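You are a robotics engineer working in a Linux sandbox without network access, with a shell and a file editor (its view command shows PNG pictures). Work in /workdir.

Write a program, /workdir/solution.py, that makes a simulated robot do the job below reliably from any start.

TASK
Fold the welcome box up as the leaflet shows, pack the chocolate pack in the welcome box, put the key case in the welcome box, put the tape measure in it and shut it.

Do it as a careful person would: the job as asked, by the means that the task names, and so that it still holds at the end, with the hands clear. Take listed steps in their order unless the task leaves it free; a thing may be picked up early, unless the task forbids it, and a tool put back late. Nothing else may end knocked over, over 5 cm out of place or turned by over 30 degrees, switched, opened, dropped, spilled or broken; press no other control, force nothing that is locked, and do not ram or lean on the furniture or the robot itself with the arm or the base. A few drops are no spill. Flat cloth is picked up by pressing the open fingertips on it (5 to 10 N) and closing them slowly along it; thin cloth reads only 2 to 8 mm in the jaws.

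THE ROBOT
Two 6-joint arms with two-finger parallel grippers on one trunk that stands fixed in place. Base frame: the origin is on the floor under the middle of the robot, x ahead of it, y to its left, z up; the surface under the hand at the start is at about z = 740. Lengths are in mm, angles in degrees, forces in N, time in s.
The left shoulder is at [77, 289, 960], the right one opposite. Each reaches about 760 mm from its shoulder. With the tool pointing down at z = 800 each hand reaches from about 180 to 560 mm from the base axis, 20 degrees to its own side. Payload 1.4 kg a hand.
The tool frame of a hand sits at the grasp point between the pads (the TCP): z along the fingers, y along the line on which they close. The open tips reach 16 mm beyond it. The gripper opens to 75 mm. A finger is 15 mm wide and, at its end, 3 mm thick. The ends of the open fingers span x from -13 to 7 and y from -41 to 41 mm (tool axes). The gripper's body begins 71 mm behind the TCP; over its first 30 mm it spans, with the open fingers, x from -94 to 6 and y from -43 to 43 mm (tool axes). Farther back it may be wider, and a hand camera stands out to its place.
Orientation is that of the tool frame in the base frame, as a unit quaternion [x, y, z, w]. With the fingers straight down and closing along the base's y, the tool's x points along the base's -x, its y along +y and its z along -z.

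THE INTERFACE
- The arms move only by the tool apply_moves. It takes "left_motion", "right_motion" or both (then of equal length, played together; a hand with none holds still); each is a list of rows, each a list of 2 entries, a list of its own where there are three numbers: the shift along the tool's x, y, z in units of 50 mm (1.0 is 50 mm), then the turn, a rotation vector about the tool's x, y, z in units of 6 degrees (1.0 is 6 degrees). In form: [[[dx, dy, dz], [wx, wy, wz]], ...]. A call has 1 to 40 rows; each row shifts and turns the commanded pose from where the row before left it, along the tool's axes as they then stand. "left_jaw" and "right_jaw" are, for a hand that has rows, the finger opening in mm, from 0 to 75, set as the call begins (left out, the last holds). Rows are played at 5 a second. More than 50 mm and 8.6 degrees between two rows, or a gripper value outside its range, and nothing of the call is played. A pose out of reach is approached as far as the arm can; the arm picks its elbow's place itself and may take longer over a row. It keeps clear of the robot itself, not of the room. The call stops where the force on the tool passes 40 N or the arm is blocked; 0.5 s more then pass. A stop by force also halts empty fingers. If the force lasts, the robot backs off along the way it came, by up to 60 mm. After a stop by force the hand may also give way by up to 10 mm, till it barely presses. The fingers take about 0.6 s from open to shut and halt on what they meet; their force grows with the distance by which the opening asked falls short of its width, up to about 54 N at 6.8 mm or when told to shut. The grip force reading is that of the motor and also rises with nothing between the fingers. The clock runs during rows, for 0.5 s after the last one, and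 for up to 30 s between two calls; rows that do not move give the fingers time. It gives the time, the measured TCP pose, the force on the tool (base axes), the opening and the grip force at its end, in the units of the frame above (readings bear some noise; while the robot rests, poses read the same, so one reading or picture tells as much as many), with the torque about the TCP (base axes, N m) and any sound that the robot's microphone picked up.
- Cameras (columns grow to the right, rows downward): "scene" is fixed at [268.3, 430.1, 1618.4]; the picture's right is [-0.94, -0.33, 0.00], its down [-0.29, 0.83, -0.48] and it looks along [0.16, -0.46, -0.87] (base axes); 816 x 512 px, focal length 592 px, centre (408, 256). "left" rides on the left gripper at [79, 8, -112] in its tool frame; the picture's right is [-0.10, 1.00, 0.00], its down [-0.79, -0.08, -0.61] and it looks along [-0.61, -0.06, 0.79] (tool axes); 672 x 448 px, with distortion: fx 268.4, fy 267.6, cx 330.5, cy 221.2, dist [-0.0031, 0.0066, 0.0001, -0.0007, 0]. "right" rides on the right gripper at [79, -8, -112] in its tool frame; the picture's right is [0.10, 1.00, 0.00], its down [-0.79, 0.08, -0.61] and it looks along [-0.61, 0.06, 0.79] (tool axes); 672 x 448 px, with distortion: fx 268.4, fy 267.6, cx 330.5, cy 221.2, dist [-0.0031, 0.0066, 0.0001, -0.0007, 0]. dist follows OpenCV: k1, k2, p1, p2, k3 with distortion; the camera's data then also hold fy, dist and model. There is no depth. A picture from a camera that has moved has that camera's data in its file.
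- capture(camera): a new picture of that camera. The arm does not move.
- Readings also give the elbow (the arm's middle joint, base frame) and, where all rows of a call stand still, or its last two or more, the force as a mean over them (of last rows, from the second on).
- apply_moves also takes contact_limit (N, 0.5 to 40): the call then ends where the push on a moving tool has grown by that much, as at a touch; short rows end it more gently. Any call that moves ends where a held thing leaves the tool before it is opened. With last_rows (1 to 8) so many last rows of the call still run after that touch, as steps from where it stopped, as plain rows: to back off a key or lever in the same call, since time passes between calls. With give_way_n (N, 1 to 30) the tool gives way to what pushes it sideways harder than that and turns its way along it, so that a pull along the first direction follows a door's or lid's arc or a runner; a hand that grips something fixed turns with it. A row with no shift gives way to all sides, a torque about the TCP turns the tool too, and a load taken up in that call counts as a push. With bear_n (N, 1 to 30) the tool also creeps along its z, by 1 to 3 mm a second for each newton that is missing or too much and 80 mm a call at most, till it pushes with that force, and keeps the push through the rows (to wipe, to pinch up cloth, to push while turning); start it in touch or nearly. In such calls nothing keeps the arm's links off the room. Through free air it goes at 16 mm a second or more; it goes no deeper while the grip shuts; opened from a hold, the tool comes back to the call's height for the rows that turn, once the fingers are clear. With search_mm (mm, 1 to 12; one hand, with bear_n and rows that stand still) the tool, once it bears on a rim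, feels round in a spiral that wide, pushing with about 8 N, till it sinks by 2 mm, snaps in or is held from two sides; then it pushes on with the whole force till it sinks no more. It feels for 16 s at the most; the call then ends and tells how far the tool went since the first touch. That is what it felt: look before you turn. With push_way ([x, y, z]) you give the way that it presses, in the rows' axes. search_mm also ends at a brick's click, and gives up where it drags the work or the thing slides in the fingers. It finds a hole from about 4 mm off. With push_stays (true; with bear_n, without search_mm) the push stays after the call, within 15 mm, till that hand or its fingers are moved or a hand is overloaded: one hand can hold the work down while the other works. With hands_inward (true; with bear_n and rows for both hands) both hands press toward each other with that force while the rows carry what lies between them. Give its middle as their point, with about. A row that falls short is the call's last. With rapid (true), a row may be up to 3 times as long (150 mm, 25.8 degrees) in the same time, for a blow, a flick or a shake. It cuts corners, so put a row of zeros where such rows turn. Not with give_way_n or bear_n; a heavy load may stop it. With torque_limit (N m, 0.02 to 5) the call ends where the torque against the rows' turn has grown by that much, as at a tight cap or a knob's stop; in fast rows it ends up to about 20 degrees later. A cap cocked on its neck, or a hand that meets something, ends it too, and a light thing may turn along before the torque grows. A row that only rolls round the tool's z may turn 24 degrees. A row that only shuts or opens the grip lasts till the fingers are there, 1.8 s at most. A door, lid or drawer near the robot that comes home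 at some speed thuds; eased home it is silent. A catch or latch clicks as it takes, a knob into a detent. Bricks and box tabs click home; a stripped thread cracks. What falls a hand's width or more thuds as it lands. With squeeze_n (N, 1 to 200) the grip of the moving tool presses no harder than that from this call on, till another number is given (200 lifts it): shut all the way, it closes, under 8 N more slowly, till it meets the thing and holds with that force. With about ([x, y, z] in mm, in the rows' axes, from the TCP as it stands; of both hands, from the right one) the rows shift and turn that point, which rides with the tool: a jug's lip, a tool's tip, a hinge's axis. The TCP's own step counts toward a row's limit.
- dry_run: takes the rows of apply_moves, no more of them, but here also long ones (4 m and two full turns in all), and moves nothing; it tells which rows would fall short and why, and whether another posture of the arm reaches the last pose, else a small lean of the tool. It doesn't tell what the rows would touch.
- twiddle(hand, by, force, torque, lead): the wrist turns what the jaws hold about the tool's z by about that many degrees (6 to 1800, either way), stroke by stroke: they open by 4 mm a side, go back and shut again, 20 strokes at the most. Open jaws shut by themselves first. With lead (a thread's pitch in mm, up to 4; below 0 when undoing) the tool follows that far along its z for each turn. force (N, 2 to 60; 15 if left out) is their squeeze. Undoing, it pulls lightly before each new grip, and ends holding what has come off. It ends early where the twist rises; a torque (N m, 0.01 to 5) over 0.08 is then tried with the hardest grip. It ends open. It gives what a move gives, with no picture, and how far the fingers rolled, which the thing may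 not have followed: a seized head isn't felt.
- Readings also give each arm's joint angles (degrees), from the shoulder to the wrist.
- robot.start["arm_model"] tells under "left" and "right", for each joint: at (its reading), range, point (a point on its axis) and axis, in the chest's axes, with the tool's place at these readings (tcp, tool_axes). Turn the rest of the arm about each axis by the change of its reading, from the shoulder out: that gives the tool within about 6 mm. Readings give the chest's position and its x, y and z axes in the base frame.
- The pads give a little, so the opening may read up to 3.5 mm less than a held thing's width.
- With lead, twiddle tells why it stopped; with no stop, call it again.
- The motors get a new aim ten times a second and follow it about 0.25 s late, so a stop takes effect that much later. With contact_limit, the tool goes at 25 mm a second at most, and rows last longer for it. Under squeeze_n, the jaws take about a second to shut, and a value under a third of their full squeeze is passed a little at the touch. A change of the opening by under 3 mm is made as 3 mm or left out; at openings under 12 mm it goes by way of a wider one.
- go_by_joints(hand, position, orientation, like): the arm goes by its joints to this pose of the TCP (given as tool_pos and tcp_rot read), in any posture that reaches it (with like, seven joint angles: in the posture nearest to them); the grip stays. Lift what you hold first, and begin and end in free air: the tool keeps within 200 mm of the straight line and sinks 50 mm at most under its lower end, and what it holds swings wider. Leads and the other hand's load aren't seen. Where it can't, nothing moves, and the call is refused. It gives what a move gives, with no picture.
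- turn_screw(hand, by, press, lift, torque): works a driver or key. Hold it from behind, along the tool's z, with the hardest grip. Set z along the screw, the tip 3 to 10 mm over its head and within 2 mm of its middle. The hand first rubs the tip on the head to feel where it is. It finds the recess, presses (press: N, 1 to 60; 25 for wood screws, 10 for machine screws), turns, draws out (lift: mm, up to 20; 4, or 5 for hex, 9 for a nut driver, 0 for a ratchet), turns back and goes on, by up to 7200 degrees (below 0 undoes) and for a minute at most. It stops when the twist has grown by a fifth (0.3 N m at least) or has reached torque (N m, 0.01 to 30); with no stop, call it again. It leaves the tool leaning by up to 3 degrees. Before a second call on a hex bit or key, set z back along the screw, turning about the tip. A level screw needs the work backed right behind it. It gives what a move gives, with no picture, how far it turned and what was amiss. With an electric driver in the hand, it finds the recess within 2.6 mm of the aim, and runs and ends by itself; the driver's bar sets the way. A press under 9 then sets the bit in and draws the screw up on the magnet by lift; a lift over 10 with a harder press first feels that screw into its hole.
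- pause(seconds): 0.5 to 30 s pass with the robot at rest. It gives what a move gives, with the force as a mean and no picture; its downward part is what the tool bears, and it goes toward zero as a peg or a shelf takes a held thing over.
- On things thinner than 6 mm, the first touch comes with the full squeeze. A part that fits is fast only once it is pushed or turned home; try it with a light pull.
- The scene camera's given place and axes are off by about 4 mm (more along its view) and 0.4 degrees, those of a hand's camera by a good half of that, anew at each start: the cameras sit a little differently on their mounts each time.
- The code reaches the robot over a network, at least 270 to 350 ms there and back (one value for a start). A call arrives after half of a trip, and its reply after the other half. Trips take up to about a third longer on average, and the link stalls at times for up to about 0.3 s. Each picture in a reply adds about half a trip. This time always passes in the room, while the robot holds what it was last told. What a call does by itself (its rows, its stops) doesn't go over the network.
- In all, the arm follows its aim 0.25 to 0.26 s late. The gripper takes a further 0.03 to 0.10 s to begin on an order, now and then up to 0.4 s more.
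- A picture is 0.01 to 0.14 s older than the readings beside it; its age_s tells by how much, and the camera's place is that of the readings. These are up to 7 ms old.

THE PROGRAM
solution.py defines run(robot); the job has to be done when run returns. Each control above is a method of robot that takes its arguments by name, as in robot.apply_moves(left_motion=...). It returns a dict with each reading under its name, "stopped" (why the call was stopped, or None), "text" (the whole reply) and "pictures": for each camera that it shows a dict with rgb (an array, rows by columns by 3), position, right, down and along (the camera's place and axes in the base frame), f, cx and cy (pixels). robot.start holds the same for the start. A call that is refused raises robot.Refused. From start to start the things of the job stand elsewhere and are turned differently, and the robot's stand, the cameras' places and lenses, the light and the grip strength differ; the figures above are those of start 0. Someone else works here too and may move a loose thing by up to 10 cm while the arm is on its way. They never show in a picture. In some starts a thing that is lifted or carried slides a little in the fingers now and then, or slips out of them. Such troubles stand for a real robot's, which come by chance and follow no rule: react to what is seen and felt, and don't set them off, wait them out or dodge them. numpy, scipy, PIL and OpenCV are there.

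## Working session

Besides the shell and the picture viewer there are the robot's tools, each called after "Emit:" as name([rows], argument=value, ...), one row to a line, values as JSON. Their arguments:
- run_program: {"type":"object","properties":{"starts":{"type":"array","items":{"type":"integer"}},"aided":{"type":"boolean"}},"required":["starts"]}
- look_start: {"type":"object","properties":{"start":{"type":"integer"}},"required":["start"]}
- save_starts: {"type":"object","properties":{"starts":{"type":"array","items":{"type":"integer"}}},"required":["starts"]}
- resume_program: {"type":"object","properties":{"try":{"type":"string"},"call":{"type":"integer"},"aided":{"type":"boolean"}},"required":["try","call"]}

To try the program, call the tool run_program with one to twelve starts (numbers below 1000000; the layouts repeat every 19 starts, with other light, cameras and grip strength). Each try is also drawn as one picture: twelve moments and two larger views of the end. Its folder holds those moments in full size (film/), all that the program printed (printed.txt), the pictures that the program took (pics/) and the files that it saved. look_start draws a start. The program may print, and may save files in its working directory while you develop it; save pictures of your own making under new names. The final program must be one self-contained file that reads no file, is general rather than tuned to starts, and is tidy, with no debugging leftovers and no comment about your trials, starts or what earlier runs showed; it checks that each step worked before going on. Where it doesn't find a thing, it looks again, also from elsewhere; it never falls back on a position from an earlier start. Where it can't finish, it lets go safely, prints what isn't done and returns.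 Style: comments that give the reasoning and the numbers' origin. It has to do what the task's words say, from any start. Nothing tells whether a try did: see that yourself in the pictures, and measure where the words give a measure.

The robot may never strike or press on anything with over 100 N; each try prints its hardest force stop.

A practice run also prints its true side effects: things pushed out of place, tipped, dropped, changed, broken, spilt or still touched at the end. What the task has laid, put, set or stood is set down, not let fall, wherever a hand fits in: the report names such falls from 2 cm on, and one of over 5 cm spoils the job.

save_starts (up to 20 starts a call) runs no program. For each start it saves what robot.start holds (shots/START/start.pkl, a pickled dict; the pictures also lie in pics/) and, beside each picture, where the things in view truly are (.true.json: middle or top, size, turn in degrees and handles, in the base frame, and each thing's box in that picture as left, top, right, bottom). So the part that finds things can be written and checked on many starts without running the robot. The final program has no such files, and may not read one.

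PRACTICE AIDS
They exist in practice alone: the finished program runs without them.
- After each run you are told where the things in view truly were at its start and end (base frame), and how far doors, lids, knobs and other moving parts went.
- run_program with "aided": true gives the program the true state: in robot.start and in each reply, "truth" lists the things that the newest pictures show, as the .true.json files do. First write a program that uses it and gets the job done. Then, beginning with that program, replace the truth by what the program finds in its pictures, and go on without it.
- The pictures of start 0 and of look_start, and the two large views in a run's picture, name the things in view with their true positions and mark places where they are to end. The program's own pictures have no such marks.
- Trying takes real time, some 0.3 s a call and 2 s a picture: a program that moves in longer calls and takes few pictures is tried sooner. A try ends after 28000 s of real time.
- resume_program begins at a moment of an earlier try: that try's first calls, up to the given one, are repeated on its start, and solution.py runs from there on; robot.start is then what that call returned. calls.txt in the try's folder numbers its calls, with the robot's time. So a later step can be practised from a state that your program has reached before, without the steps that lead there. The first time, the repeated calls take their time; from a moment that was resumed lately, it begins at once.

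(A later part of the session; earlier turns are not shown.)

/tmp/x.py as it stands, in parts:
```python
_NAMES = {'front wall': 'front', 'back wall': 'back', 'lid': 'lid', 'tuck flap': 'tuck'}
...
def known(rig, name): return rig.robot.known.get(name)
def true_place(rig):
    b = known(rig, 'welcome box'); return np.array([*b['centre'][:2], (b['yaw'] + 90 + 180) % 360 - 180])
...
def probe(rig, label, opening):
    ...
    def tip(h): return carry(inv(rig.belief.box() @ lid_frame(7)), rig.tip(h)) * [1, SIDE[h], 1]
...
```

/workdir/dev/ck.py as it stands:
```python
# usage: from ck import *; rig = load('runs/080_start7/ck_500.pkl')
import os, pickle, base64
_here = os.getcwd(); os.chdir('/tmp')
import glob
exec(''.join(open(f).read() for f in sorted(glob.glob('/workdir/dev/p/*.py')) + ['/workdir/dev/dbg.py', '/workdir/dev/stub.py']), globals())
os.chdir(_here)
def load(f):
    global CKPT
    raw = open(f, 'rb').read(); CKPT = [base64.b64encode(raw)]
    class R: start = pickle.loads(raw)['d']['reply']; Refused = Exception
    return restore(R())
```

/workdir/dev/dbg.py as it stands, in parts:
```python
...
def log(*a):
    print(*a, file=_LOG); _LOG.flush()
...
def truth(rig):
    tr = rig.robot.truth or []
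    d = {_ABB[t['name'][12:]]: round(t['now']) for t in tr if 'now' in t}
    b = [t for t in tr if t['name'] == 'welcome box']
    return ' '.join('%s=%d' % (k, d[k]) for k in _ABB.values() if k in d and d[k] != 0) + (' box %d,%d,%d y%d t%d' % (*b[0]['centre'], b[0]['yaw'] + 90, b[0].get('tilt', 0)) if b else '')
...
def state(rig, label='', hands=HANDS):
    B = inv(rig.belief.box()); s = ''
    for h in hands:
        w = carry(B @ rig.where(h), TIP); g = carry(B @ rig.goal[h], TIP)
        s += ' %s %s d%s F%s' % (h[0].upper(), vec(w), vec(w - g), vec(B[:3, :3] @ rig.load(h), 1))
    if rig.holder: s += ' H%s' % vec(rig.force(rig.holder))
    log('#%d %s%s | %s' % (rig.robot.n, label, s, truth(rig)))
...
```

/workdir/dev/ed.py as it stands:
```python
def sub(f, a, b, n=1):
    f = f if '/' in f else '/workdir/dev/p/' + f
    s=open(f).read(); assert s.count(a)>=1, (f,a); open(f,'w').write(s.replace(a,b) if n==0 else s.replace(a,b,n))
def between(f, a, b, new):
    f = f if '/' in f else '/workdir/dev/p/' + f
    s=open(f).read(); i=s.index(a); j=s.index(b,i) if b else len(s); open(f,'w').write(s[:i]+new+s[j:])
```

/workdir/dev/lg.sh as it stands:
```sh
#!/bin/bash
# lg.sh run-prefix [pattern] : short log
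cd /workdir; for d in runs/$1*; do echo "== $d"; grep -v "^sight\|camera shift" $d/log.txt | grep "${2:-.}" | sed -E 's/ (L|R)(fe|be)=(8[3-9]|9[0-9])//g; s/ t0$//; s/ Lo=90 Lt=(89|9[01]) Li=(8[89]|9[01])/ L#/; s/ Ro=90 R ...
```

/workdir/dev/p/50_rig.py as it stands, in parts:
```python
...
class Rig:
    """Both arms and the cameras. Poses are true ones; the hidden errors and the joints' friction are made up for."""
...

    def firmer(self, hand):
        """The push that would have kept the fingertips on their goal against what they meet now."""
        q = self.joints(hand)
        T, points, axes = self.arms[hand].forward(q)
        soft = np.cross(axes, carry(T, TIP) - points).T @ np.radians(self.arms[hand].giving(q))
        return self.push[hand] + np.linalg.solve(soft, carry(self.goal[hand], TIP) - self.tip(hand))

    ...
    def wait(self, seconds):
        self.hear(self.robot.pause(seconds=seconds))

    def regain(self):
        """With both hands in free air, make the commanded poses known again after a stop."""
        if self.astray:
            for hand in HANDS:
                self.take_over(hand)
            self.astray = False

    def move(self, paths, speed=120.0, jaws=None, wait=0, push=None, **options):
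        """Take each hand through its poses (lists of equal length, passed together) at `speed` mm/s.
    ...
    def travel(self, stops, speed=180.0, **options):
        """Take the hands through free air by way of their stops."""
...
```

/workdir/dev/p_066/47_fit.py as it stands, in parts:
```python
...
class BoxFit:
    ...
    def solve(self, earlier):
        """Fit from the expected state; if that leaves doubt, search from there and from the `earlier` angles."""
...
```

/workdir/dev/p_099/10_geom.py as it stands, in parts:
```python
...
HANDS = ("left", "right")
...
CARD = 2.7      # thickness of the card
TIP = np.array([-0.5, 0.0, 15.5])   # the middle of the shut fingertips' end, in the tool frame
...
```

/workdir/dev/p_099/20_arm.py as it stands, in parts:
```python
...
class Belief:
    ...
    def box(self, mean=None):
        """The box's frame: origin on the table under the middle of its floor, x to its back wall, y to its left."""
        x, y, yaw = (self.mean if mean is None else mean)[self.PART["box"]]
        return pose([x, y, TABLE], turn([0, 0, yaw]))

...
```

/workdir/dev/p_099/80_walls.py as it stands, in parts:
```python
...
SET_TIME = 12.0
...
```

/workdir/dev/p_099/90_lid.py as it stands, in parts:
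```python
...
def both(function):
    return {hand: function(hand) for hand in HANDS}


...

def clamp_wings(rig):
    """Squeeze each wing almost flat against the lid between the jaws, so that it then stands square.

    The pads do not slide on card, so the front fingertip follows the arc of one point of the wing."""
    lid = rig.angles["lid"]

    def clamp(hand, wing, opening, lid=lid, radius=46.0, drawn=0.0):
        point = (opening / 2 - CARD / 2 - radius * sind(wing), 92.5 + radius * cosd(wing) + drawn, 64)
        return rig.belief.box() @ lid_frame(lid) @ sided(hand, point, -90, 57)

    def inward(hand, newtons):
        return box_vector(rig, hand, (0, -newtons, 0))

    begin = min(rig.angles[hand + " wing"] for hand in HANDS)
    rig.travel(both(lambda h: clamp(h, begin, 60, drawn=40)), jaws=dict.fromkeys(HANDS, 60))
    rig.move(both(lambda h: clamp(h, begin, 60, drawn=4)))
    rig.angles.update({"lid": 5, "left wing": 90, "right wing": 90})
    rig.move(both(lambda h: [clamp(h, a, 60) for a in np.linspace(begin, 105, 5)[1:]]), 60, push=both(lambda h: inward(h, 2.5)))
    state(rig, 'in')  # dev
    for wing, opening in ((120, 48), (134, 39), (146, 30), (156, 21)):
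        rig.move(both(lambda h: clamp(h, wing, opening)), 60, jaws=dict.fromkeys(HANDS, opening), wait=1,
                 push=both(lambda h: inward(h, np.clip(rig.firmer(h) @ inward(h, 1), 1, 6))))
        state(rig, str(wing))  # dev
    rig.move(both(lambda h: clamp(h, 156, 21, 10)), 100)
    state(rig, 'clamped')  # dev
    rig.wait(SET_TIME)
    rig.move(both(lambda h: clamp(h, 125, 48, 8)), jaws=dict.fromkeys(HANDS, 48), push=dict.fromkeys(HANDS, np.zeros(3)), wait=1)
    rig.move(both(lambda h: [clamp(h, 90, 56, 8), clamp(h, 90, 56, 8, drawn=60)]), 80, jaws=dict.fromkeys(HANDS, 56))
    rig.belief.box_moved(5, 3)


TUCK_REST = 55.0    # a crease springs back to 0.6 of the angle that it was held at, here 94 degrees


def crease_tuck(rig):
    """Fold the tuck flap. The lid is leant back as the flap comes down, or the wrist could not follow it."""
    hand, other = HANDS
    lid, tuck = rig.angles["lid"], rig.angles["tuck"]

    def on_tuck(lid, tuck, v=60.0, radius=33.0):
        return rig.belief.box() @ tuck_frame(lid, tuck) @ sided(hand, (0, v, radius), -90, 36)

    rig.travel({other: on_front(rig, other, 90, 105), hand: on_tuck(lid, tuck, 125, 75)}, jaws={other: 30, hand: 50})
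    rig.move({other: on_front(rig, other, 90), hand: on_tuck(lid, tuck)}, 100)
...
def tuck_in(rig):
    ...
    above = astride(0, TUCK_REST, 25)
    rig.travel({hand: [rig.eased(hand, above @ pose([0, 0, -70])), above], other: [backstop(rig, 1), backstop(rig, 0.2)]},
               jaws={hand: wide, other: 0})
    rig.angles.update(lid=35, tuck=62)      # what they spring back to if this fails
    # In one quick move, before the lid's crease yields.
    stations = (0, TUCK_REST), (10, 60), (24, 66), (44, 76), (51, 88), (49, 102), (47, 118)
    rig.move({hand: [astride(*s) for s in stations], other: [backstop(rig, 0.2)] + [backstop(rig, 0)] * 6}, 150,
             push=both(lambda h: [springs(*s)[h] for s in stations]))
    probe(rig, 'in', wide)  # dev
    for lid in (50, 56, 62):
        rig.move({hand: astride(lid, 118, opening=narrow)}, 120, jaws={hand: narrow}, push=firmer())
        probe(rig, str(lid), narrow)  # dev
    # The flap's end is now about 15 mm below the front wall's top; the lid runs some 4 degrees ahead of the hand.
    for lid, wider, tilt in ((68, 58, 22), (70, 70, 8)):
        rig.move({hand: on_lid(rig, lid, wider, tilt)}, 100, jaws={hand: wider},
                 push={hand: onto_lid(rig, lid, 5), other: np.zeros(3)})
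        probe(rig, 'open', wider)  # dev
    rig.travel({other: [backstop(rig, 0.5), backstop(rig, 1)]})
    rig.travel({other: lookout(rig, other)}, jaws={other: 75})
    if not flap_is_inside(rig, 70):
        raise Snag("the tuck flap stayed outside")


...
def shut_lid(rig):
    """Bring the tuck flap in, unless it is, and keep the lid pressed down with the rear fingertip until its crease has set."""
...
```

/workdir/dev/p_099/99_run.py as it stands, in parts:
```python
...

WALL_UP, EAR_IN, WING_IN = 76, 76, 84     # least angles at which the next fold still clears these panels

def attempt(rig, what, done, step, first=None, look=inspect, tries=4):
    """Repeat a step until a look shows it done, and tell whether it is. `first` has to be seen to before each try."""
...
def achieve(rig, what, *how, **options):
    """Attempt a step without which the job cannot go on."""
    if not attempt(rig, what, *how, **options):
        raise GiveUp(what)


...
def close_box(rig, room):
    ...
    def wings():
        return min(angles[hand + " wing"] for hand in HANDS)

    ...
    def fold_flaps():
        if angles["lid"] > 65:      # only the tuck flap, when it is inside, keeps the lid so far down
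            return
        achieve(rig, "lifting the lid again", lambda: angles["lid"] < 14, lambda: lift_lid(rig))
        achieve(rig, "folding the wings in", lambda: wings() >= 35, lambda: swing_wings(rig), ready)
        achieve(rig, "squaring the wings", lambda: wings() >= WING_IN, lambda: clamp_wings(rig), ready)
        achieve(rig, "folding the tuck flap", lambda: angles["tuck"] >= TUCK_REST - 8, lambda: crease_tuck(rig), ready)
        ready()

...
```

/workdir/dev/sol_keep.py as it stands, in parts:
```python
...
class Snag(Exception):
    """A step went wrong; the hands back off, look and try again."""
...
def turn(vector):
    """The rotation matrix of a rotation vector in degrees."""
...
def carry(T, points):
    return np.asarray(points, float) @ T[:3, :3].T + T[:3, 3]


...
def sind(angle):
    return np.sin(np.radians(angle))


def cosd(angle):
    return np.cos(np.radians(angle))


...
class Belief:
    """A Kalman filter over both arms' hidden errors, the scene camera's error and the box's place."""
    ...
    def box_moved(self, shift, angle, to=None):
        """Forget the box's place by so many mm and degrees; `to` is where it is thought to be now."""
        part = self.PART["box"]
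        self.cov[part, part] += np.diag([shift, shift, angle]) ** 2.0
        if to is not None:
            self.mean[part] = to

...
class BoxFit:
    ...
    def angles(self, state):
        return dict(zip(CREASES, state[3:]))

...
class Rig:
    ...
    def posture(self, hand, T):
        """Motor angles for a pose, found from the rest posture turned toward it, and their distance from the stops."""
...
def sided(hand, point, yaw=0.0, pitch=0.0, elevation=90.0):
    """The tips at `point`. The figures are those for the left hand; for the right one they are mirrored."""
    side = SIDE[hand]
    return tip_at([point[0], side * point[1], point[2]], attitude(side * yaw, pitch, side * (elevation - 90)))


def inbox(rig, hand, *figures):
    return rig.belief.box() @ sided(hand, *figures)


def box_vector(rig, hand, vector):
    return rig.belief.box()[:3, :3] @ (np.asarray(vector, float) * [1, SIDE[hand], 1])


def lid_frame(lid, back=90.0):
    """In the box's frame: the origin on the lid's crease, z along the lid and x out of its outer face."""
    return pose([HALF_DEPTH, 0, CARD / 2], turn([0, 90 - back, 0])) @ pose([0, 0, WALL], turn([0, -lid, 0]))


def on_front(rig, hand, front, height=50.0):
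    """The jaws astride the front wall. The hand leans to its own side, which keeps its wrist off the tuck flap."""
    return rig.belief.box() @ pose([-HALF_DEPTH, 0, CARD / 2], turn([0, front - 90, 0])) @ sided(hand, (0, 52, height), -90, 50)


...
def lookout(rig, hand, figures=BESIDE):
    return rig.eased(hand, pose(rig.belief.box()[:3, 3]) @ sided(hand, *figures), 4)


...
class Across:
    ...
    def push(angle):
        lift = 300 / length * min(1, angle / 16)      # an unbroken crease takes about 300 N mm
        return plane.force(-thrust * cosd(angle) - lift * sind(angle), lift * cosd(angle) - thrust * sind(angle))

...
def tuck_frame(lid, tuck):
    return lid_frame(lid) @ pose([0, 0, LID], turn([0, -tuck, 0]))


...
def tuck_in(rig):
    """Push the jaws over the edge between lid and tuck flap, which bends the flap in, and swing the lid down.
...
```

View /tmp/v.png

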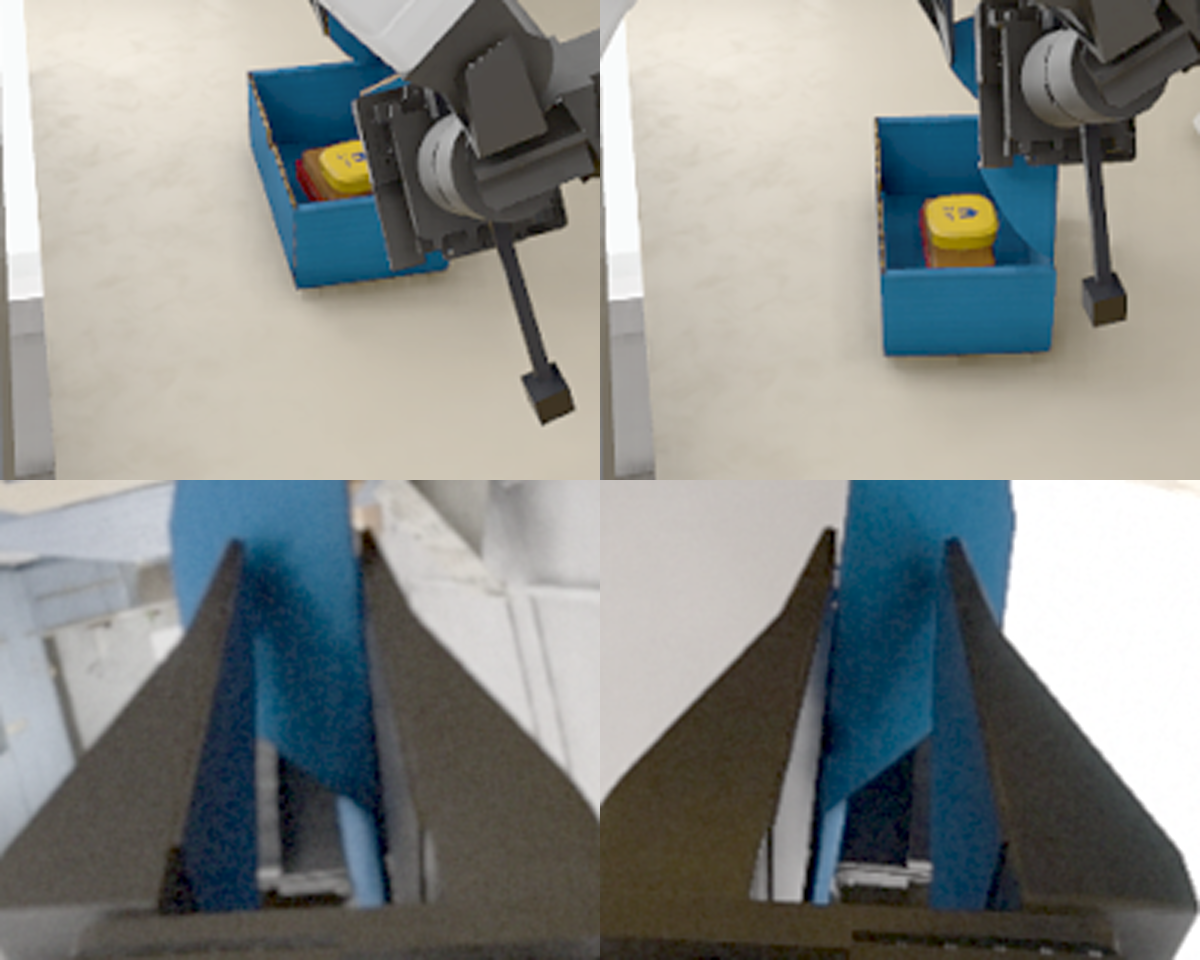

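```bash
cd /workdir && cat > dev/t17.py <<'EOF'
import sys; sys.path.insert(0,'/workdir/dev')
from ck import *
rig=load('runs/104_start1026/ck_448.pkl')
hand='left'
def on_tuck(lid, tuck, v=60.0, radius=33.0, pitch=36):
    return rig.belief.box() @ tuck_frame(lid, tuck) @ sided(hand, (0, v, radius), -90, pitch)
for name,args in (('app',(0,125,75)),('app2',(0,125,55)),('app3',(0,115,45)),('grip',(0,60,33))):
  for pitch in (36,42):
    for lid in (-2,1,4):
      out=[]
      for x in (385,400,420):
        least=99
        for yaw in (-5,5):
          for y in (-15,15):
            rig.belief.mean[Belief.PART['box']]=[x,y,yaw]
            q,room=rig.posture(hand,on_tuck(lid,*args,pitch))
            if room<least: least,qq=room,q
        out.append('%.0f'%least)
      print(name,pitch,lid,*out,np.round(qq).astype(int))
for pitch in (36,42):
  for s in ((9,20),(2,40),(-6,60),(-15,80),(-24,100),(-4,62),(-4,62,125,75),(-4,62,125,55)):
      out=[]
      for x in (385,400,420):
        least=99
        for yaw in (-5,5):
          for y in (-15,15):
            rig.belief.mean[Belief.PART['box']]=[x,y,yaw]
            q,room=rig.posture(hand,on_tuck(*s,pitch=pitch))
            if room<least: least,qq=room,q
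        out.append('%.0f'%least)
      print(pitch,s,*out,np.round(qq).astype(int))
EOF
python3 dev/t17.py
```

```text
app 36 -2 4 -1 -99 [ 17  55  16  98  56 -78]
app 36 1 11 8 3 [ 14  40  44  85  56 -82]
app 36 4 17 15 12 [ 14  32  57  76  57 -82]
app 42 -2 6 2 -9 [ 15  50  27  92  50 -80]
app 42 1 12 10 5 [ 12  38  48  83  50 -85]
app 42 4 19 17 13 [ 12  31  60  75  50 -84]
app2 36 -2 9 6 -3 [ 17  48  33  87  56 -78]
app2 36 1 16 13 9 [ 14  38  52  79  56 -82]
app2 36 4 22 20 17 [ 14  31  63  71  57 -82]
app2 42 -2 11 8 2 [ 11  44  42  86  50 -85]
app2 42 1 17 15 11 [ 12  37  55  77  50 -85]
app2 42 4 23 21 18 [ 12  30  66  70  50 -84]
app3 36 -2 13 10 3 [ 19  47  39  83  56 -77]
app3 36 1 19 17 13 [ 15  37  55  75  56 -81]
app3 36 4 25 23 20 [ 16  31  66  68  57 -80]
app3 42 -2 15 12 7 [ 13  43  47  81  50 -83]
app3 42 1 21 19 15 [ 13  36  59  73  50 -83]
app3 42 4 27 25 22 [ 13  30  68  66  51 -83]
grip 36 -2 20 15 2 [ 25  49  38  77  57 -69]
grip 36 1 27 24 16 [ 26  41  52  67  58 -68]
grip 36 4 33 30 26 [ 26  35  62  60  59 -68]
grip 42 -2 24 21 11 [ 23  45  47  70  51 -70]
grip 42 1 30 28 22 [ 24  38  58  62  52 -69]
grip 42 4 36 34 31 [ 21  31  70  57  52 -73]
36 (9, 20) 49 48 46 [ 27   6 110  19  67 -72]
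36 (2, 40) 42 44 44 [ 29   2 124  -1  72 -74]
36 (-6, 60) 32 35 38 [ 35   0 137 -24  89 -70]
36 (-15, 80) 25 28 31 [ 35   7 144 -46  92 -76]
36 (-24, 100) 14 15 17 [ 35  20 147 -71  93 -83]
36 (-4, 62) 28 30 34 [ 36   0 141 -31  91 -72]
36 (-4, 62, 125, 75) 19 21 24 [ 29 -21 151 -21  85 -75]
36 (-4, 62, 125, 55) 19 22 25 [ 27 -15 150 -25  83 -76]
42 (9, 20) 47 46 45 [ 24   6 112  16  60 -73]
42 (2, 40) 39 41 42 [ 26   2 125  -4  64 -76]
42 (-6, 60) 29 32 36 [ 31   0 139 -28  80 -71]
42 (-15, 80) 23 26 30 [ 32   7 145 -49  82 -77]
42 (-24, 100) 11 13 15 [ 31  20 148 -73  84 -84]
42 (-4, 62) 25 28 32 [ 33   0 143 -35  82 -73]
42 (-4, 62, 125, 75) 17 19 22 [ 24 -21 153 -23  74 -77]
42 (-4, 62, 125, 55) 18 20 23 [ 22 -15 152 -28  73 -77]
```

```bash
cd /workdir && head -3 runs/109_start2022/calls.txt; tail -4 runs/109_start2022/calls.txt; sed -n 433,450p runs/107_start2022/calls.txt | tr '\n' ';'; echo; grep -h "^in l=\|^62 l=\|^open l=" runs/098*/log.txt runs/104*/log.txt | cut -c1-150 | head -12; cat > dev/t17.py <<'EOF'
import sys; sys.path.insert(0,'/workdir/dev')
from ck import *
import ck
G=ck.__dict__
rig=load('runs/104_start1026/ck_459.pkl')
rig.belief.mean[Belief.PART['box']]=[409,-1,0]
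G['log']=G['state']=lambda *a,**k:None
G['probe']=lambda rig,l,o:print(l,rig.goal['left'][:3,3],rig.command['left'][:3,3],rig.push['left'])
Rig._play=lambda s,aims,*a,**k:s.command.update({h:a[-1] for h,a in aims.items()}); Rig.wait=lambda *a:None
Rig.width=lambda s,h:2.2; Rig.where=lambda s,h:s.goal[h]; Rig.firmer=lambda s,h:s.push[h]
G['flap_is_inside']=lambda *a:True
tuck_in(rig)
EOF
python3 dev/t17.py
```

```text
1 0.9 s go_by_joints
2 2.0 s go_by_joints
3 5.4 s apply_moves
434 968.5 s apply_moves
435 968.9 s capture
436 969.4 s capture
437 970.0 s capture
433 964.8 s apply_moves;434 968.5 s apply_moves;435 969.8 s apply_moves;436 970.8 s apply_moves;437 972.1 s apply_moves;438 973.6 s apply_moves;439 975.1 s apply_moves;440 978.4 s apply_moves;441 980.5 s apply_moves;442 980.8 s capture;443 981.3 s capture;444 983.4 s apply_moves;445 984.7 s apply_moves;446 997.6 s pause;447 999.0 s apply_moves;448 1000.9 s apply_moves;449 1004.4 s apply_moves;450 1004.8 s capture;
in l=56 t=108 r=33 off=2 | rear d=52 off=-1 | tilt 1  F(2.8,1.0,-2.7) R(-1.9,-0.3,0.2) box (0,-1,-0)
62 l=68 t=117 r=36 off=3 | rear d=50 off=1 | tilt 21  F(3.5,-0.7,-2.3) R(-2.0,-0.1,-0.1) box (1,1,-1)
open l=77 t=101 r=30 off=14 | rear d=41 off=-1 | tilt 19  F(-0.4,-1.2,-5.1) R(0.4,0.3,-0.4) box (-9,5,-0)
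open l=82 t=97 r=11 off=31 | rear d=39 off=0 | tilt 5  F(-1.1,-0.4,-2.3) R(0.4,0.2,-0.4) box (-9,5,-0)
in l=55 t=106 r=32 off=-1 | rear d=54 off=1 | tilt 1  F(3.0,-0.4,-5.4) R(-1.1,0.1,-0.1) box (-1,0,-1)
62 l=68 t=115 r=35 off=0 | rear d=51 off=2 | tilt 22  F(4.1,-1.7,-4.8) R(-1.5,-0.1,0.1) box (-1,1,-2)
open l=79 t=100 r=27 off=12 | rear d=43 off=0 | tilt 19  F(-1.4,0.6,-2.2) R(0.2,0.1,-0.4) box (-13,4,0)
open l=82 t=97 r=11 off=25 | rear d=45 off=1 | tilt 5  F(-1.4,-0.4,-1.9) R(0.2,0.1,-0.4) box (-13,4,0)
in l=52 t=106 r=35 off=1 | rear d=50 off=0 | tilt 1  F(3.1,0.7,-4.1) R(-1.5,0.2,-0.1) box (2,-1,-1)
62 l=68 t=112 r=34 off=3 | rear d=46 off=1 | tilt 22  F(3.4,-0.2,-3.7) R(-1.7,0.2,-0.3) box (3,1,-2)
open l=74 t=102 r=34 off=10 | rear d=45 off=-1 | tilt 20  F(-0.5,-0.8,-5.5) R(0.3,0.2,-0.3) box (-13,5,-1)
open l=77 t=101 r=21 off=23 | rear d=47 off=-1 | tilt 6  F(-2.1,1.6,0.9) R(0.3,0.3,-0.4) box (-13,5,-1)
in [399.3  10.3 863.5] [408.3   8.2 855.7] [ 2.3  0.  -5.3]
50 [392.9  10.3 861.7] [396.1  10.6 857.4] [ 2.3  0.  -5.3]
56 [387.9  10.3 853.5] [387.4  12.1 849.8] [ 2.3  0.  -5.3]
62 [383.8  10.3 844.9] [379.8  13.5 841.2] [ 2.3  0.  -5.3]
open [367.9  10.3 841.9] [341.1  11.2 828.8] [-1.9  0.  -4.6]
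open [362.7  10.3 846.5] [341.6   8.9 833.4] [-1.7  0.  -4.7]
```

```bash
cd /workdir && grep -n "def shift_box" -A32 dev/p/70_slide.py dev/p/80_walls.py dev/p/75_across.py | cut -d- -f3- | cut -c1-140
```

```text
dev/p/70_slide.py:53:def shift_box(rig, goal):
    """Slide the box toward `goal` by its front wall, as far as a wrist can turn in one go."""
    start, front = place_of(rig.belief.box()), rig.angles["front"]

    def grip(hand, yaw, share, rise=0.0):
        # The fingers lie along the wall, 18 mm below its top and beside the notch in its middle.
        B = box_at(start + share * (goal - start))
        point = [-HALF_DEPTH - (50 + rise) * cosd(front), 30 * SIDE[hand], (50 + rise) * sind(front)]
        return B @ tip_at(point, turn([0, front - 90, 0]) @ attitude(yaw, 12 * (yaw * SIDE[hand] < 0)))

    def span(hand, yaw):
        rooms = [rig.posture(hand, grip(hand, yaw, share, rise))[1] for share in np.linspace(0, 1, 11) for rise in (0, 45)]
        return np.sum(np.minimum.accumulate(rooms)[1::2] > 6) - 1

    hands = HANDS if abs(start[2]) < 25 else ["left" if start[2] < 0 else "right"]
    hand, yaw = max([(h, y * SIDE[h]) for h in hands for y in (-90, 90)], key=lambda choice: span(*choice))
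    share = span(hand, yaw) / 10
    if share <= 0:
        raise Snag("the front wall is out of reach")
    rig.travel({hand: [grip(hand, yaw, 0, 60)]}, jaws={hand: 44})
    rig.move({hand: grip(hand, yaw, 0)}, 100)
    rig.move({}, jaws={hand: 0}, wait=3)
    state(rig, 'pinch %.1f' % rig.width(hand), [hand])  # dev
    if rig.width(hand) < 1:
        raise Snag("the fingers missed the front wall")
    rig.move({hand: [grip(hand, yaw, t * share) for t in np.linspace(0, 1, 7)[1:]]}, 120)
    rig.belief.box_moved(5, 4, start + share * (goal - start))
    rig.move({}, jaws={hand: 30}, wait=2)
    rig.move({hand: rig.eased(hand, grip(hand, yaw, share, 60))})
```

```bash
cd /workdir && cp -r dev/p dev/p_107 && cat > /tmp/ed1.py <<'EOF'
from ed import *
between('90_lid.py','def clamp_wings(rig):','TUCK_REST = ','''def clamp_wings(rig):
    """Squeeze each wing almost flat against the lid between the jaws, so that it then stands square.

    The pads do not slide on card, so the front fingertip follows the arc of one point of the wing."""
    lid, begin = rig.angles["lid"], min(rig.angles[hand + " wing"] for hand in HANDS)
    # The fingers' roots pass close to the tuck flap. If the wings have been squeezed in vain, the hands keep farther from it,
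    # at the cost of most of the wrists' room to turn.
    along, pitch = (64, 57) if begin < 65 else (68, 61)

    def clamp(hand, wing, opening, lid=lid, radius=46.0, drawn=0.0):
        point = (opening / 2 - CARD / 2 - radius * sind(wing), 92.5 + radius * cosd(wing) + drawn, along)
        return rig.belief.box() @ lid_frame(lid) @ sided(hand, point, -90, pitch)

    def inward(hand, newtons):
        return box_vector(rig, hand, (0, -newtons, 0))

    rig.travel(both(lambda h: clamp(h, begin, 60, drawn=40)), jaws=dict.fromkeys(HANDS, 60))
    rig.move(both(lambda h: clamp(h, begin, 60, drawn=4)))
    rig.angles.update({"lid": 5, "left wing": 90, "right wing": 90})
    rig.move(both(lambda h: [clamp(h, a, 60) for a in np.linspace(begin, 105, 5)[1:]]), 60, push=both(lambda h: inward(h, 2.5)))
    state(rig, 'in')  # dev
    for wing, opening in ((120, 48), (134, 39), (146, 30), (156, 21)):
        rig.move(both(lambda h: clamp(h, wing, opening)), 60, jaws=dict.fromkeys(HANDS, opening), wait=1,
                 push=both(lambda h: inward(h, np.clip(rig.firmer(h) @ inward(h, 1), 1, 6))))
        state(rig, str(wing))  # dev
        # Each hand follows within 4 mm. If they lag more, the card is caught edge to edge between them.
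        if sum(rig.lag(hand) @ inward(hand, 1) for hand in HANDS) > 13:
            rig.angles.update({"left wing": 75, "right wing": 75})
            break
    else:
        rig.move(both(lambda h: clamp(h, 156, 21, 10)), 100)
        state(rig, 'clamped')  # dev
        rig.wait(SET_TIME)
    rig.move(both(lambda h: clamp(h, 125, 48, 8)), jaws=dict.fromkeys(HANDS, 48), push=dict.fromkeys(HANDS, np.zeros(3)), wait=1)
    rig.move(both(lambda h: [clamp(h, 90, 56, 8), clamp(h, 90, 56, 8, drawn=60)]), 80, jaws=dict.fromkeys(HANDS, 56))
    rig.belief.box_moved(5, 3)


''')
sub('90_lid.py','''        return rig.belief.box() @ tuck_frame(lid, tuck) @ sided(hand, (0, v, radius), -90, 36)

    rig.travel({other: on_front(rig, other, 90, 105), hand: on_tuck(lid, tuck, 125, 75)}''','''        # So high up, the arm reaches only with the hand leaning toward the robot.
        return inbox(rig, hand, carry(tuck_frame(lid, tuck), (0, v, radius)), -90, 36, 90 + max(lid + tuck, 6))

    rig.travel({other: on_front(rig, other, 90, 105), hand: on_tuck(lid, tuck, 125, 75)}''')
sub('50_rig.py','''    def firmer(self, hand):''','''    def lag(self, hand):
        return carry(self.goal[hand], TIP) - self.tip(hand)

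    def firmer(self, hand):''')
sub('50_rig.py','np.linalg.solve(soft, carry(self.goal[hand], TIP) - self.tip(hand))','np.linalg.solve(soft, self.lag(hand))')
sub('90_lid.py','''        probe(rig, str(lid), narrow)  # dev
''','''        probe(rig, str(lid), narrow)  # dev
        log('lag', rig.lag(hand))  # dev
        if rig.lag(hand)[2] < -14:      # a free lid lets the hand follow within 5 mm
            rig.angles.update(lid=15, tuck=75)
            raise Snag("something holds the lid up")
''')
sub('90_lid.py','''    probe(rig, 'in', wide)  # dev
''','''    probe(rig, 'in', wide)  # dev
    log('lag', rig.lag(hand))  # dev
''')
sub('99_run.py','''WALL_UP, EAR_IN, WING_IN = 76, 76, 84     #''','''WALL_UP, EAR_IN, WING_IN = 76, 76, 90     #''')
sub('99_run.py','''        achieve(rig, "squaring the wings", lambda: wings() >= WING_IN, lambda: clamp_wings(rig), ready)
''','''        attempt(rig, "squaring the wings", lambda: wings() >= WING_IN, lambda: clamp_wings(rig), ready, tries=3)
        achieve(rig, "squaring the wings", lambda: wings() >= WING_IN - 3, lambda: clamp_wings(rig), ready, tries=2)
''')
EOF
PYTHONPATH=/workdir/dev python3 /tmp/ed1.py && grep -n "goal\[[a-z]*\], TIP) - \(rig\|self\).tip" dev/p/*.py | cut -c1-170
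cat > dev/e43.py <<'EOF'
def job(rig):
    rig.reply = rig.robot.start; rig.astray = True
    for h in HANDS: rig.belief.mean[Belief.PART[h]] = 0
    rig.belief.mean[Belief.PART['box']] = [422, 5, -1]
    rig.regain()
    def clamp(hand, wing, opening, lid=3, radius=46.0, drawn=0.0):
        point = (opening / 2 - CARD / 2 - radius * sind(wing), 92.5 + radius * cosd(wing) + drawn, 64)
        return rig.belief.box() @ lid_frame(lid) @ sided(hand, point, -90, 57)
    rig.move(both(lambda h: clamp(h, 134, 39)), 60, jaws=dict.fromkeys(HANDS, 39), wait=1, push=both(lambda h: box_vector(rig, h, (0, -2, 0))))
    rig.move(both(lambda h: clamp(h, 125, 48, 8)), jaws=dict.fromkeys(HANDS, 48), push=dict.fromkeys(HANDS, np.zeros(3)), wait=1)
    rig.move(both(lambda h: [clamp(h, 90, 56, 8), clamp(h, 90, 56, 8, drawn=60)]), 80, jaws=dict.fromkeys(HANDS, 56))
    def cheat():
        rig.travel({h: lookout(rig, h) for h in HANDS}, jaws=dict.fromkeys(HANDS, 75))
        rig.robot.capture(camera='scene'); rig.robot.capture(camera='right'); rig.robot.capture(camera='left')
        rig.belief.mean[Belief.PART['box']] = true_place(rig); rig.gauge = np.eye(4)
        rig.angles.update({v: known(rig, 'welcome box ' + k)['now'] for k, v in _NAMES.items() if k in ('lid', 'tuck flap', 'left lid wing', 'right lid wing')})
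        log('cheat', truth(rig))
    cheat(); clamp_wings(rig); cheat(); clamp_wings(rig); cheat(); crease_tuck(rig); cheat()
    globals()['flap_is_inside'] = lambda *a: True
    shut_lid(rig); cheat()
EOF
cat dev/stub.py dev/e43.py > /tmp/x.py; dev/build.sh /tmp/x.py runs/104_start1026/ck_434.pkl
```

```text
dev/p/50_rig.py:78:        return carry(self.goal[hand], TIP) - self.tip(hand)
```

Emit:
resume_program(try="107_start2022", call=402, aided=true)

```text
start 2022: the program ran to its end; ended at 1040 s after 69 calls; force stops 0; side effects: none; picture: runs/115_start2022/film.png
truly, at the start (base frame, mm): welcome box middle [350.0, -25.0, 741.0], turned -85.0 degrees; chocolate pack middle [347.0, -386.0, 748.0], turned 97.0 degrees; welcome box inside top [354.0, -24.0, 743.0], turned -85.0 degrees; key case middle [245.0, 184.0, 748.0], turned 92.0 degrees; tape measure middle [275.0, 328.0, 748.0], turned 81.0 degrees; welcome box right outer wall middle [363.0, -162.0, 741.0], turned to -0.0 degrees (shut 90.0, open 0.0); welcome box right wall top middle [366.0, -200.0, 741.0], turned to 0.0 degrees (shut 90.0, open 0.0); welcome box left wall top middle [333.0, 150.0, 741.0], turned to 0.0 degrees (shut 90.0, open 0.0); welcome box left inner wall middle [329.0, 187.0, 741.0], turned to 0.0 degrees (shut 90.0, open 0.0); welcome box right inner wall middle [370.0, -237.0, 741.0], turned to 0.0 degrees (shut 90.0, open 0.0); welcome box left outer wall middle [337.0, 113.0, 741.0], turned to -0.0 degrees (shut 90.0, open 0.0); welcome box right front ear middle [270.0, -159.0, 741.0], turned to -0.0 degrees (shut 90.0, open 0.0); welcome box left back ear middle [429.0, 110.0, 741.0], turned to 0.0 degrees (shut 90.0, open 0.0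); welcome box right back ear middle [453.0, -142.0, 741.0], turned to 0.0 degrees (shut 90.0, open 0.0); welcome box left front ear middle [246.0, 92.0, 741.0], turned to -0.0 degrees (shut 90.0, open 0.0); welcome box front wall middle [257.0, -34.0, 741.0], turned to 0.0 degrees (shut 90.0, open 0.0)
truly, at the end (base frame, mm): welcome box left wall top middle [422.0, 111.0, 810.0], turned to 90.5 degrees (shut 90.0, open 0.0); welcome box right wall top middle [415.0, -89.0, 810.0], turned to 91.3 degrees (shut 90.0, open 0.0); welcome box left outer wall middle [422.0, 114.0, 776.0], turned to 89.6 degrees (shut 90.0, open 0.0); welcome box left lid wing middle [423.0, 100.0, 783.0], turned to 94.7 degrees (shut 90.0, open 0.0); welcome box right outer wall middle [415.0, -93.0, 776.0], turned to 89.6 degrees (shut 90.0, open 0.0); welcome box left inner wall middle [422.0, 107.0, 776.0], turned to 88.9 degrees (shut 90.0, open 0.0); welcome box right lid wing middle [417.0, -79.0, 783.0], turned to 94.7 degrees (shut 90.0, open 0.0); welcome box right inner wall middle [415.0, -86.0, 776.0], turned to 88.1 degrees (shut 90.0, open 0.0); welcome box lid middle [419.0, 11.0, 808.0], turned to 91.5 degrees (shut 90.0, open 0.0); welcome box front wall middle [359.0, 13.0, 776.0], turned to 89.4 degrees (shut 90.0, open 0.0); welcome box tuck flap middle [362.0, 13.0, 775.0], turned to 88.1 degrees (shut 90.0, open 0.0); welcome box back wall middle [477.0, 9.0, 776.0], turned to 90.8 degrees (shut 90.0, open 0.0)
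truly, parts that move: welcome box right outer wall turns from 90 (shut) to 0 (open) degrees: -0 at the start, -0 to 89.6 on the way, 89.6 at the end; welcome box right wall top turns from 90 (shut) to 0 (open) degrees: 0 at the start, 0 to 91.3 on the way, 91.3 at the end; welcome box left wall top turns from 90 (shut) to 0 (open) degrees: 0 at the start, 0 to 90.6 on the way, 90.5 at the end; welcome box left inner wall turns from 90 (shut) to 0 (open) degrees: 0 at the start, 0 to 88.9 on the way, 88.9 at the end; welcome box right inner wall turns from 90 (shut) to 0 (open) degrees: 0 at the start, 0 to 88.1 on the way, 88.1 at the end; welcome box left outer wall turns from 90 (shut) to 0 (open) degrees: -0 at the start, -0 to 89.6 on the way, 89.6 at the end; welcome box right front ear turns from 90 (shut) to 0 (open) degrees: -0 at the start, -0 to 89.5 on the way, 89.5 at the end; welcome box left back ear turns from 90 (shut) to 0 (open) degrees: 0 at the start, 0 to 89.5 on the way, 89.5 at the end
```

```bash
cd /workdir; dev/lg.sh 115 . 170 | sed 's/ [LR]#//g' | grep -v "^#[0-9]* \(120\|134\) "
```

```text
== runs/115_start2022
cheat F=90 lid=3 tuck=1 Lw=72 Rw=72 box 423,5 y-1
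#446 in L (38,72,141) d(-3,-8,4) F(-0.2,0.4,1.0) R (37,-74,142) d(-4,7,5) F(0.2,0.2,0.7) | B=90 lid=-2 tuck=1 Lw=112 Rw=110 box 423,5 y-1
#449 146 L (45,54,138) d(0,-1,1) F(0.3,-1.1,0.1) R (43,-54,137) d(-1,0,0) F(0.0,1.6,-0.1) | B=90 tuck=1 Lw=145 Rw=145 box 423,6 y-1
#450 156 L (47,50,138) d(1,0,1) F(-0.0,-1.1,-0.2) R (46,-50,138) d(0,1,0) F(-0.1,1.4,0.1) | B=90 lid=1 tuck=1 Lw=157 Rw=158 box 423,6 y-2
#451 clamped L (39,49,137) d(1,-1,2) F(-0.2,-0.7,-0.1) R (38,-48,136) d(0,2,1) F(-0.3,0.8,0.4) | B=90 lid=8 tuck=1 Lw=157 Rw=158 box 423,6 y-2
cheat F=90 lid=3 tuck=1 Lw=94 Rw=95 box 423,7 y-1
#461 in L (37,74,140) d(-3,-7,3) F(-0.1,-0.4,0.4) R (38,-73,141) d(-2,8,4) F(-0.6,-0.7,1.1) | B=90 tuck=1 Lw=111 Rw=113 box 423,7 y-1
#464 146 L (43,53,139) d(-1,-1,2) F(0.1,-0.6,0.3) R (44,-55,138) d(0,0,0) F(0.0,1.0,0.2) | B=90 tuck=1 Lw=146 Rw=146 box 423,7 y-1
#465 156 L (47,50,139) d(0,0,2) F(0.3,-1.2,-0.4) R (46,-51,137) d(0,0,0) F(0.3,1.4,0.3) | B=90 lid=1 tuck=1 Lw=158 Rw=157 box 423,7 y-1
#466 clamped L (38,48,137) d(0,-2,2) F(-0.4,-0.4,-0.7) R (38,-49,136) d(0,2,1) F(-0.3,0.4,0.5) | B=90 lid=8 tuck=1 Lw=158 Rw=158 box 423,7 y-1
cheat F=90 lid=2 tuck=1 Lw=95 Rw=95 box 423,7 y-1
#476 pinch 2.2 2.5 L (52,59,215) d(-1,-1,-1) F(-0.1,0.3,0.5) R (-62,-53,49) d(-3,-1,-2) F(-0.1,-0.5,0.7) | F=90 B=90 lid=1 tuck=3 Lt=90 Li=89 Lw=95 Rw=95 box 422,8 y0
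#477 creased L (77,62,192) d(3,2,10) F(4.1,-2.4,-1.9) R (-61,-53,49) d(-2,-1,-2) F(-0.0,0.1,-0.2) | F=89 B=86 lid=-18 tuck=98 Lt=90 Li=89 Lw=95 Rw=95 box 423,7 y-1
cheat tuck=58 Lw=95 Rw=95 box 423,7 y-1
in l=57 t=115 r=27 off=2 | rear d=54 off=5 | tilt 2  F(2.6,0.7,-4.2) R(-1.2,-0.6,0.8) box (1,1,0)
lag [5.  0.3 3. ]
50 l=63 t=117 r=25 off=2 | rear d=50 off=7 | tilt 10  F(2.2,1.5,-2.9) R(-1.5,-0.6,0.7) box (1,1,0)
lag [4.7 0.5 6. ]
56 l=68 t=114 r=24 off=2 | rear d=47 off=8 | tilt 15  F(2.9,0.3,-2.5) R(-0.9,-0.4,0.6) box (2,1,0)
lag [4.6 0.6 3.2]
62 l=74 t=113 r=23 off=2 | rear d=47 off=9 | tilt 22  F(2.8,0.5,-2.7) R(-1.1,-0.3,0.5) box (2,1,0)
lag [4.2 0.5 3. ]
open l=81 t=98 r=17 off=18 | rear d=36 off=8 | tilt 19  F(0.5,-1.5,-6.6) R(0.1,-0.9,0.8) box (-4,4,-1)
open l=84 t=96 r=4 off=29 | rear d=40 off=7 | tilt 6  F(-2.4,2.0,0.7) R(-0.3,-0.9,0.8) box (-5,4,-1)
#495 down L (-52,7,82) d(-4,7,1) F(0.3,-0.8,-4.9) | F=89 B=91 lid=91 tuck=88 Lw=95 Rt=91 Rw=95 box 418,11 y-2
#499 left L (-47,1,150) d(2,0,-0) F(-0.2,-0.2,-0.4) | F=89 B=91 lid=92 tuck=88 Lw=95 Rt=91 Rw=95 box 418,11 y-2
cheat F=89 B=91 lid=92 tuck=88 Lw=95 Rw=95
end F=89 B=91 lid=92 tuck=88 Lw=95 Rw=95 t 1038.8
```

```bash
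cd /workdir && sed -i 's/^Rig.width=/Rig.lag=lambda s,h:np.zeros(3)\nRig.width=/' dev/reach.py && cp dev/p/90_lid.py /tmp/90.py && for v in "64, 57" "68, 59" "68, 61"; do sed "s/along, pitch = (64, 57) if begin < 65 else (68, 61)/along, pitch = $v/" /tmp/90.py > dev/p/90_lid.py; echo $v; python3 dev/reach.py 104_start1026,104_start139,098_start19,098_start26,098_start30 'squaring'; done; cp /tmp/90.py dev/p/90_lid.py; python3 dev/reach.py 104_start1026,104_start139,098_start19,098_start26,098_start30 'tuck|shutting|wings in'
```

```text
64, 57
squaring the wings           +x -x +y -y +yaw -yaw min [64 64 64 64 16 16] max [64 64 64 64 16 16]
68, 59
squaring the wings           +x -x +y -y +yaw -yaw min [64. 64. 64. 64. 15. 15.] max [64. 64. 64. 64. 16. 16.]
68, 61
squaring the wings           +x -x +y -y +yaw -yaw min [64. 64. 64. 64. 14. 14.] max [64. 64. 64. 64. 16. 16.]
folding the wings in         +x -x +y -y +yaw -yaw min [64 64 64 64 16 16] max [64 64 64 64 16 16]
folding the tuck flap        +x -x +y -y +yaw -yaw min [64. 64. 64. 64. 16. 12.] max [64. 64. 64. 64. 16. 16.]
shutting the lid             +x -x +y -y +yaw -yaw min [64. 64. 64. 64. 14. 16.] max [64. 64. 64. 64. 16. 16.]
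```

```bash
cd /workdir && cat > /tmp/ed1.py <<'EOF'
from ed import *
between('90_lid.py','''    # The fingers' roots pass close''','''    def inward(hand, newtons)''','''
    def clamp(hand, wing, opening, lid=lid, radius=46.0, drawn=0.0):
        # A lower or steeper hand would bear on the tuck flap's corner; a flatter one is beyond the wrist's roll.
        point = (opening / 2 - CARD / 2 - radius * sind(wing), 92.5 + radius * cosd(wing) + drawn, 68)
        return rig.belief.box() @ lid_frame(lid) @ sided(hand, point, -90, 60)

''')
EOF
PYTHONPATH=/workdir/dev python3 /tmp/ed1.py && sed -n '/^def clamp_wings/,/^    rig.travel/p' dev/p/90_lid.py && python3 dev/final.py && cp solution.py dev/final_116.py && dev/build.sh dev/stub.py
```

```text
def clamp_wings(rig):
    """Squeeze each wing almost flat against the lid between the jaws, so that it then stands square.

    The pads do not slide on card, so the front fingertip follows the arc of one point of the wing."""
    lid, begin = rig.angles["lid"], min(rig.angles[hand + " wing"] for hand in HANDS)

    def clamp(hand, wing, opening, lid=lid, radius=46.0, drawn=0.0):
        # A lower or steeper hand would bear on the tuck flap's corner; a flatter one is beyond the wrist's roll.
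        point = (opening / 2 - CARD / 2 - radius * sind(wing), 92.5 + radius * cosd(wing) + drawn, 68)
        return rig.belief.box() @ lid_frame(lid) @ sided(hand, point, -90, 60)

    def inward(hand, newtons):
        return box_vector(rig, hand, (0, -newtons, 0))

    rig.travel(both(lambda h: clamp(h, begin, 60, drawn=40)), jaws=dict.fromkeys(HANDS, 60))
undefined set()
unused {'__init__', '_', 'run'}
unused attrs set()
2505 lines; 0 over 130; longest 130
```

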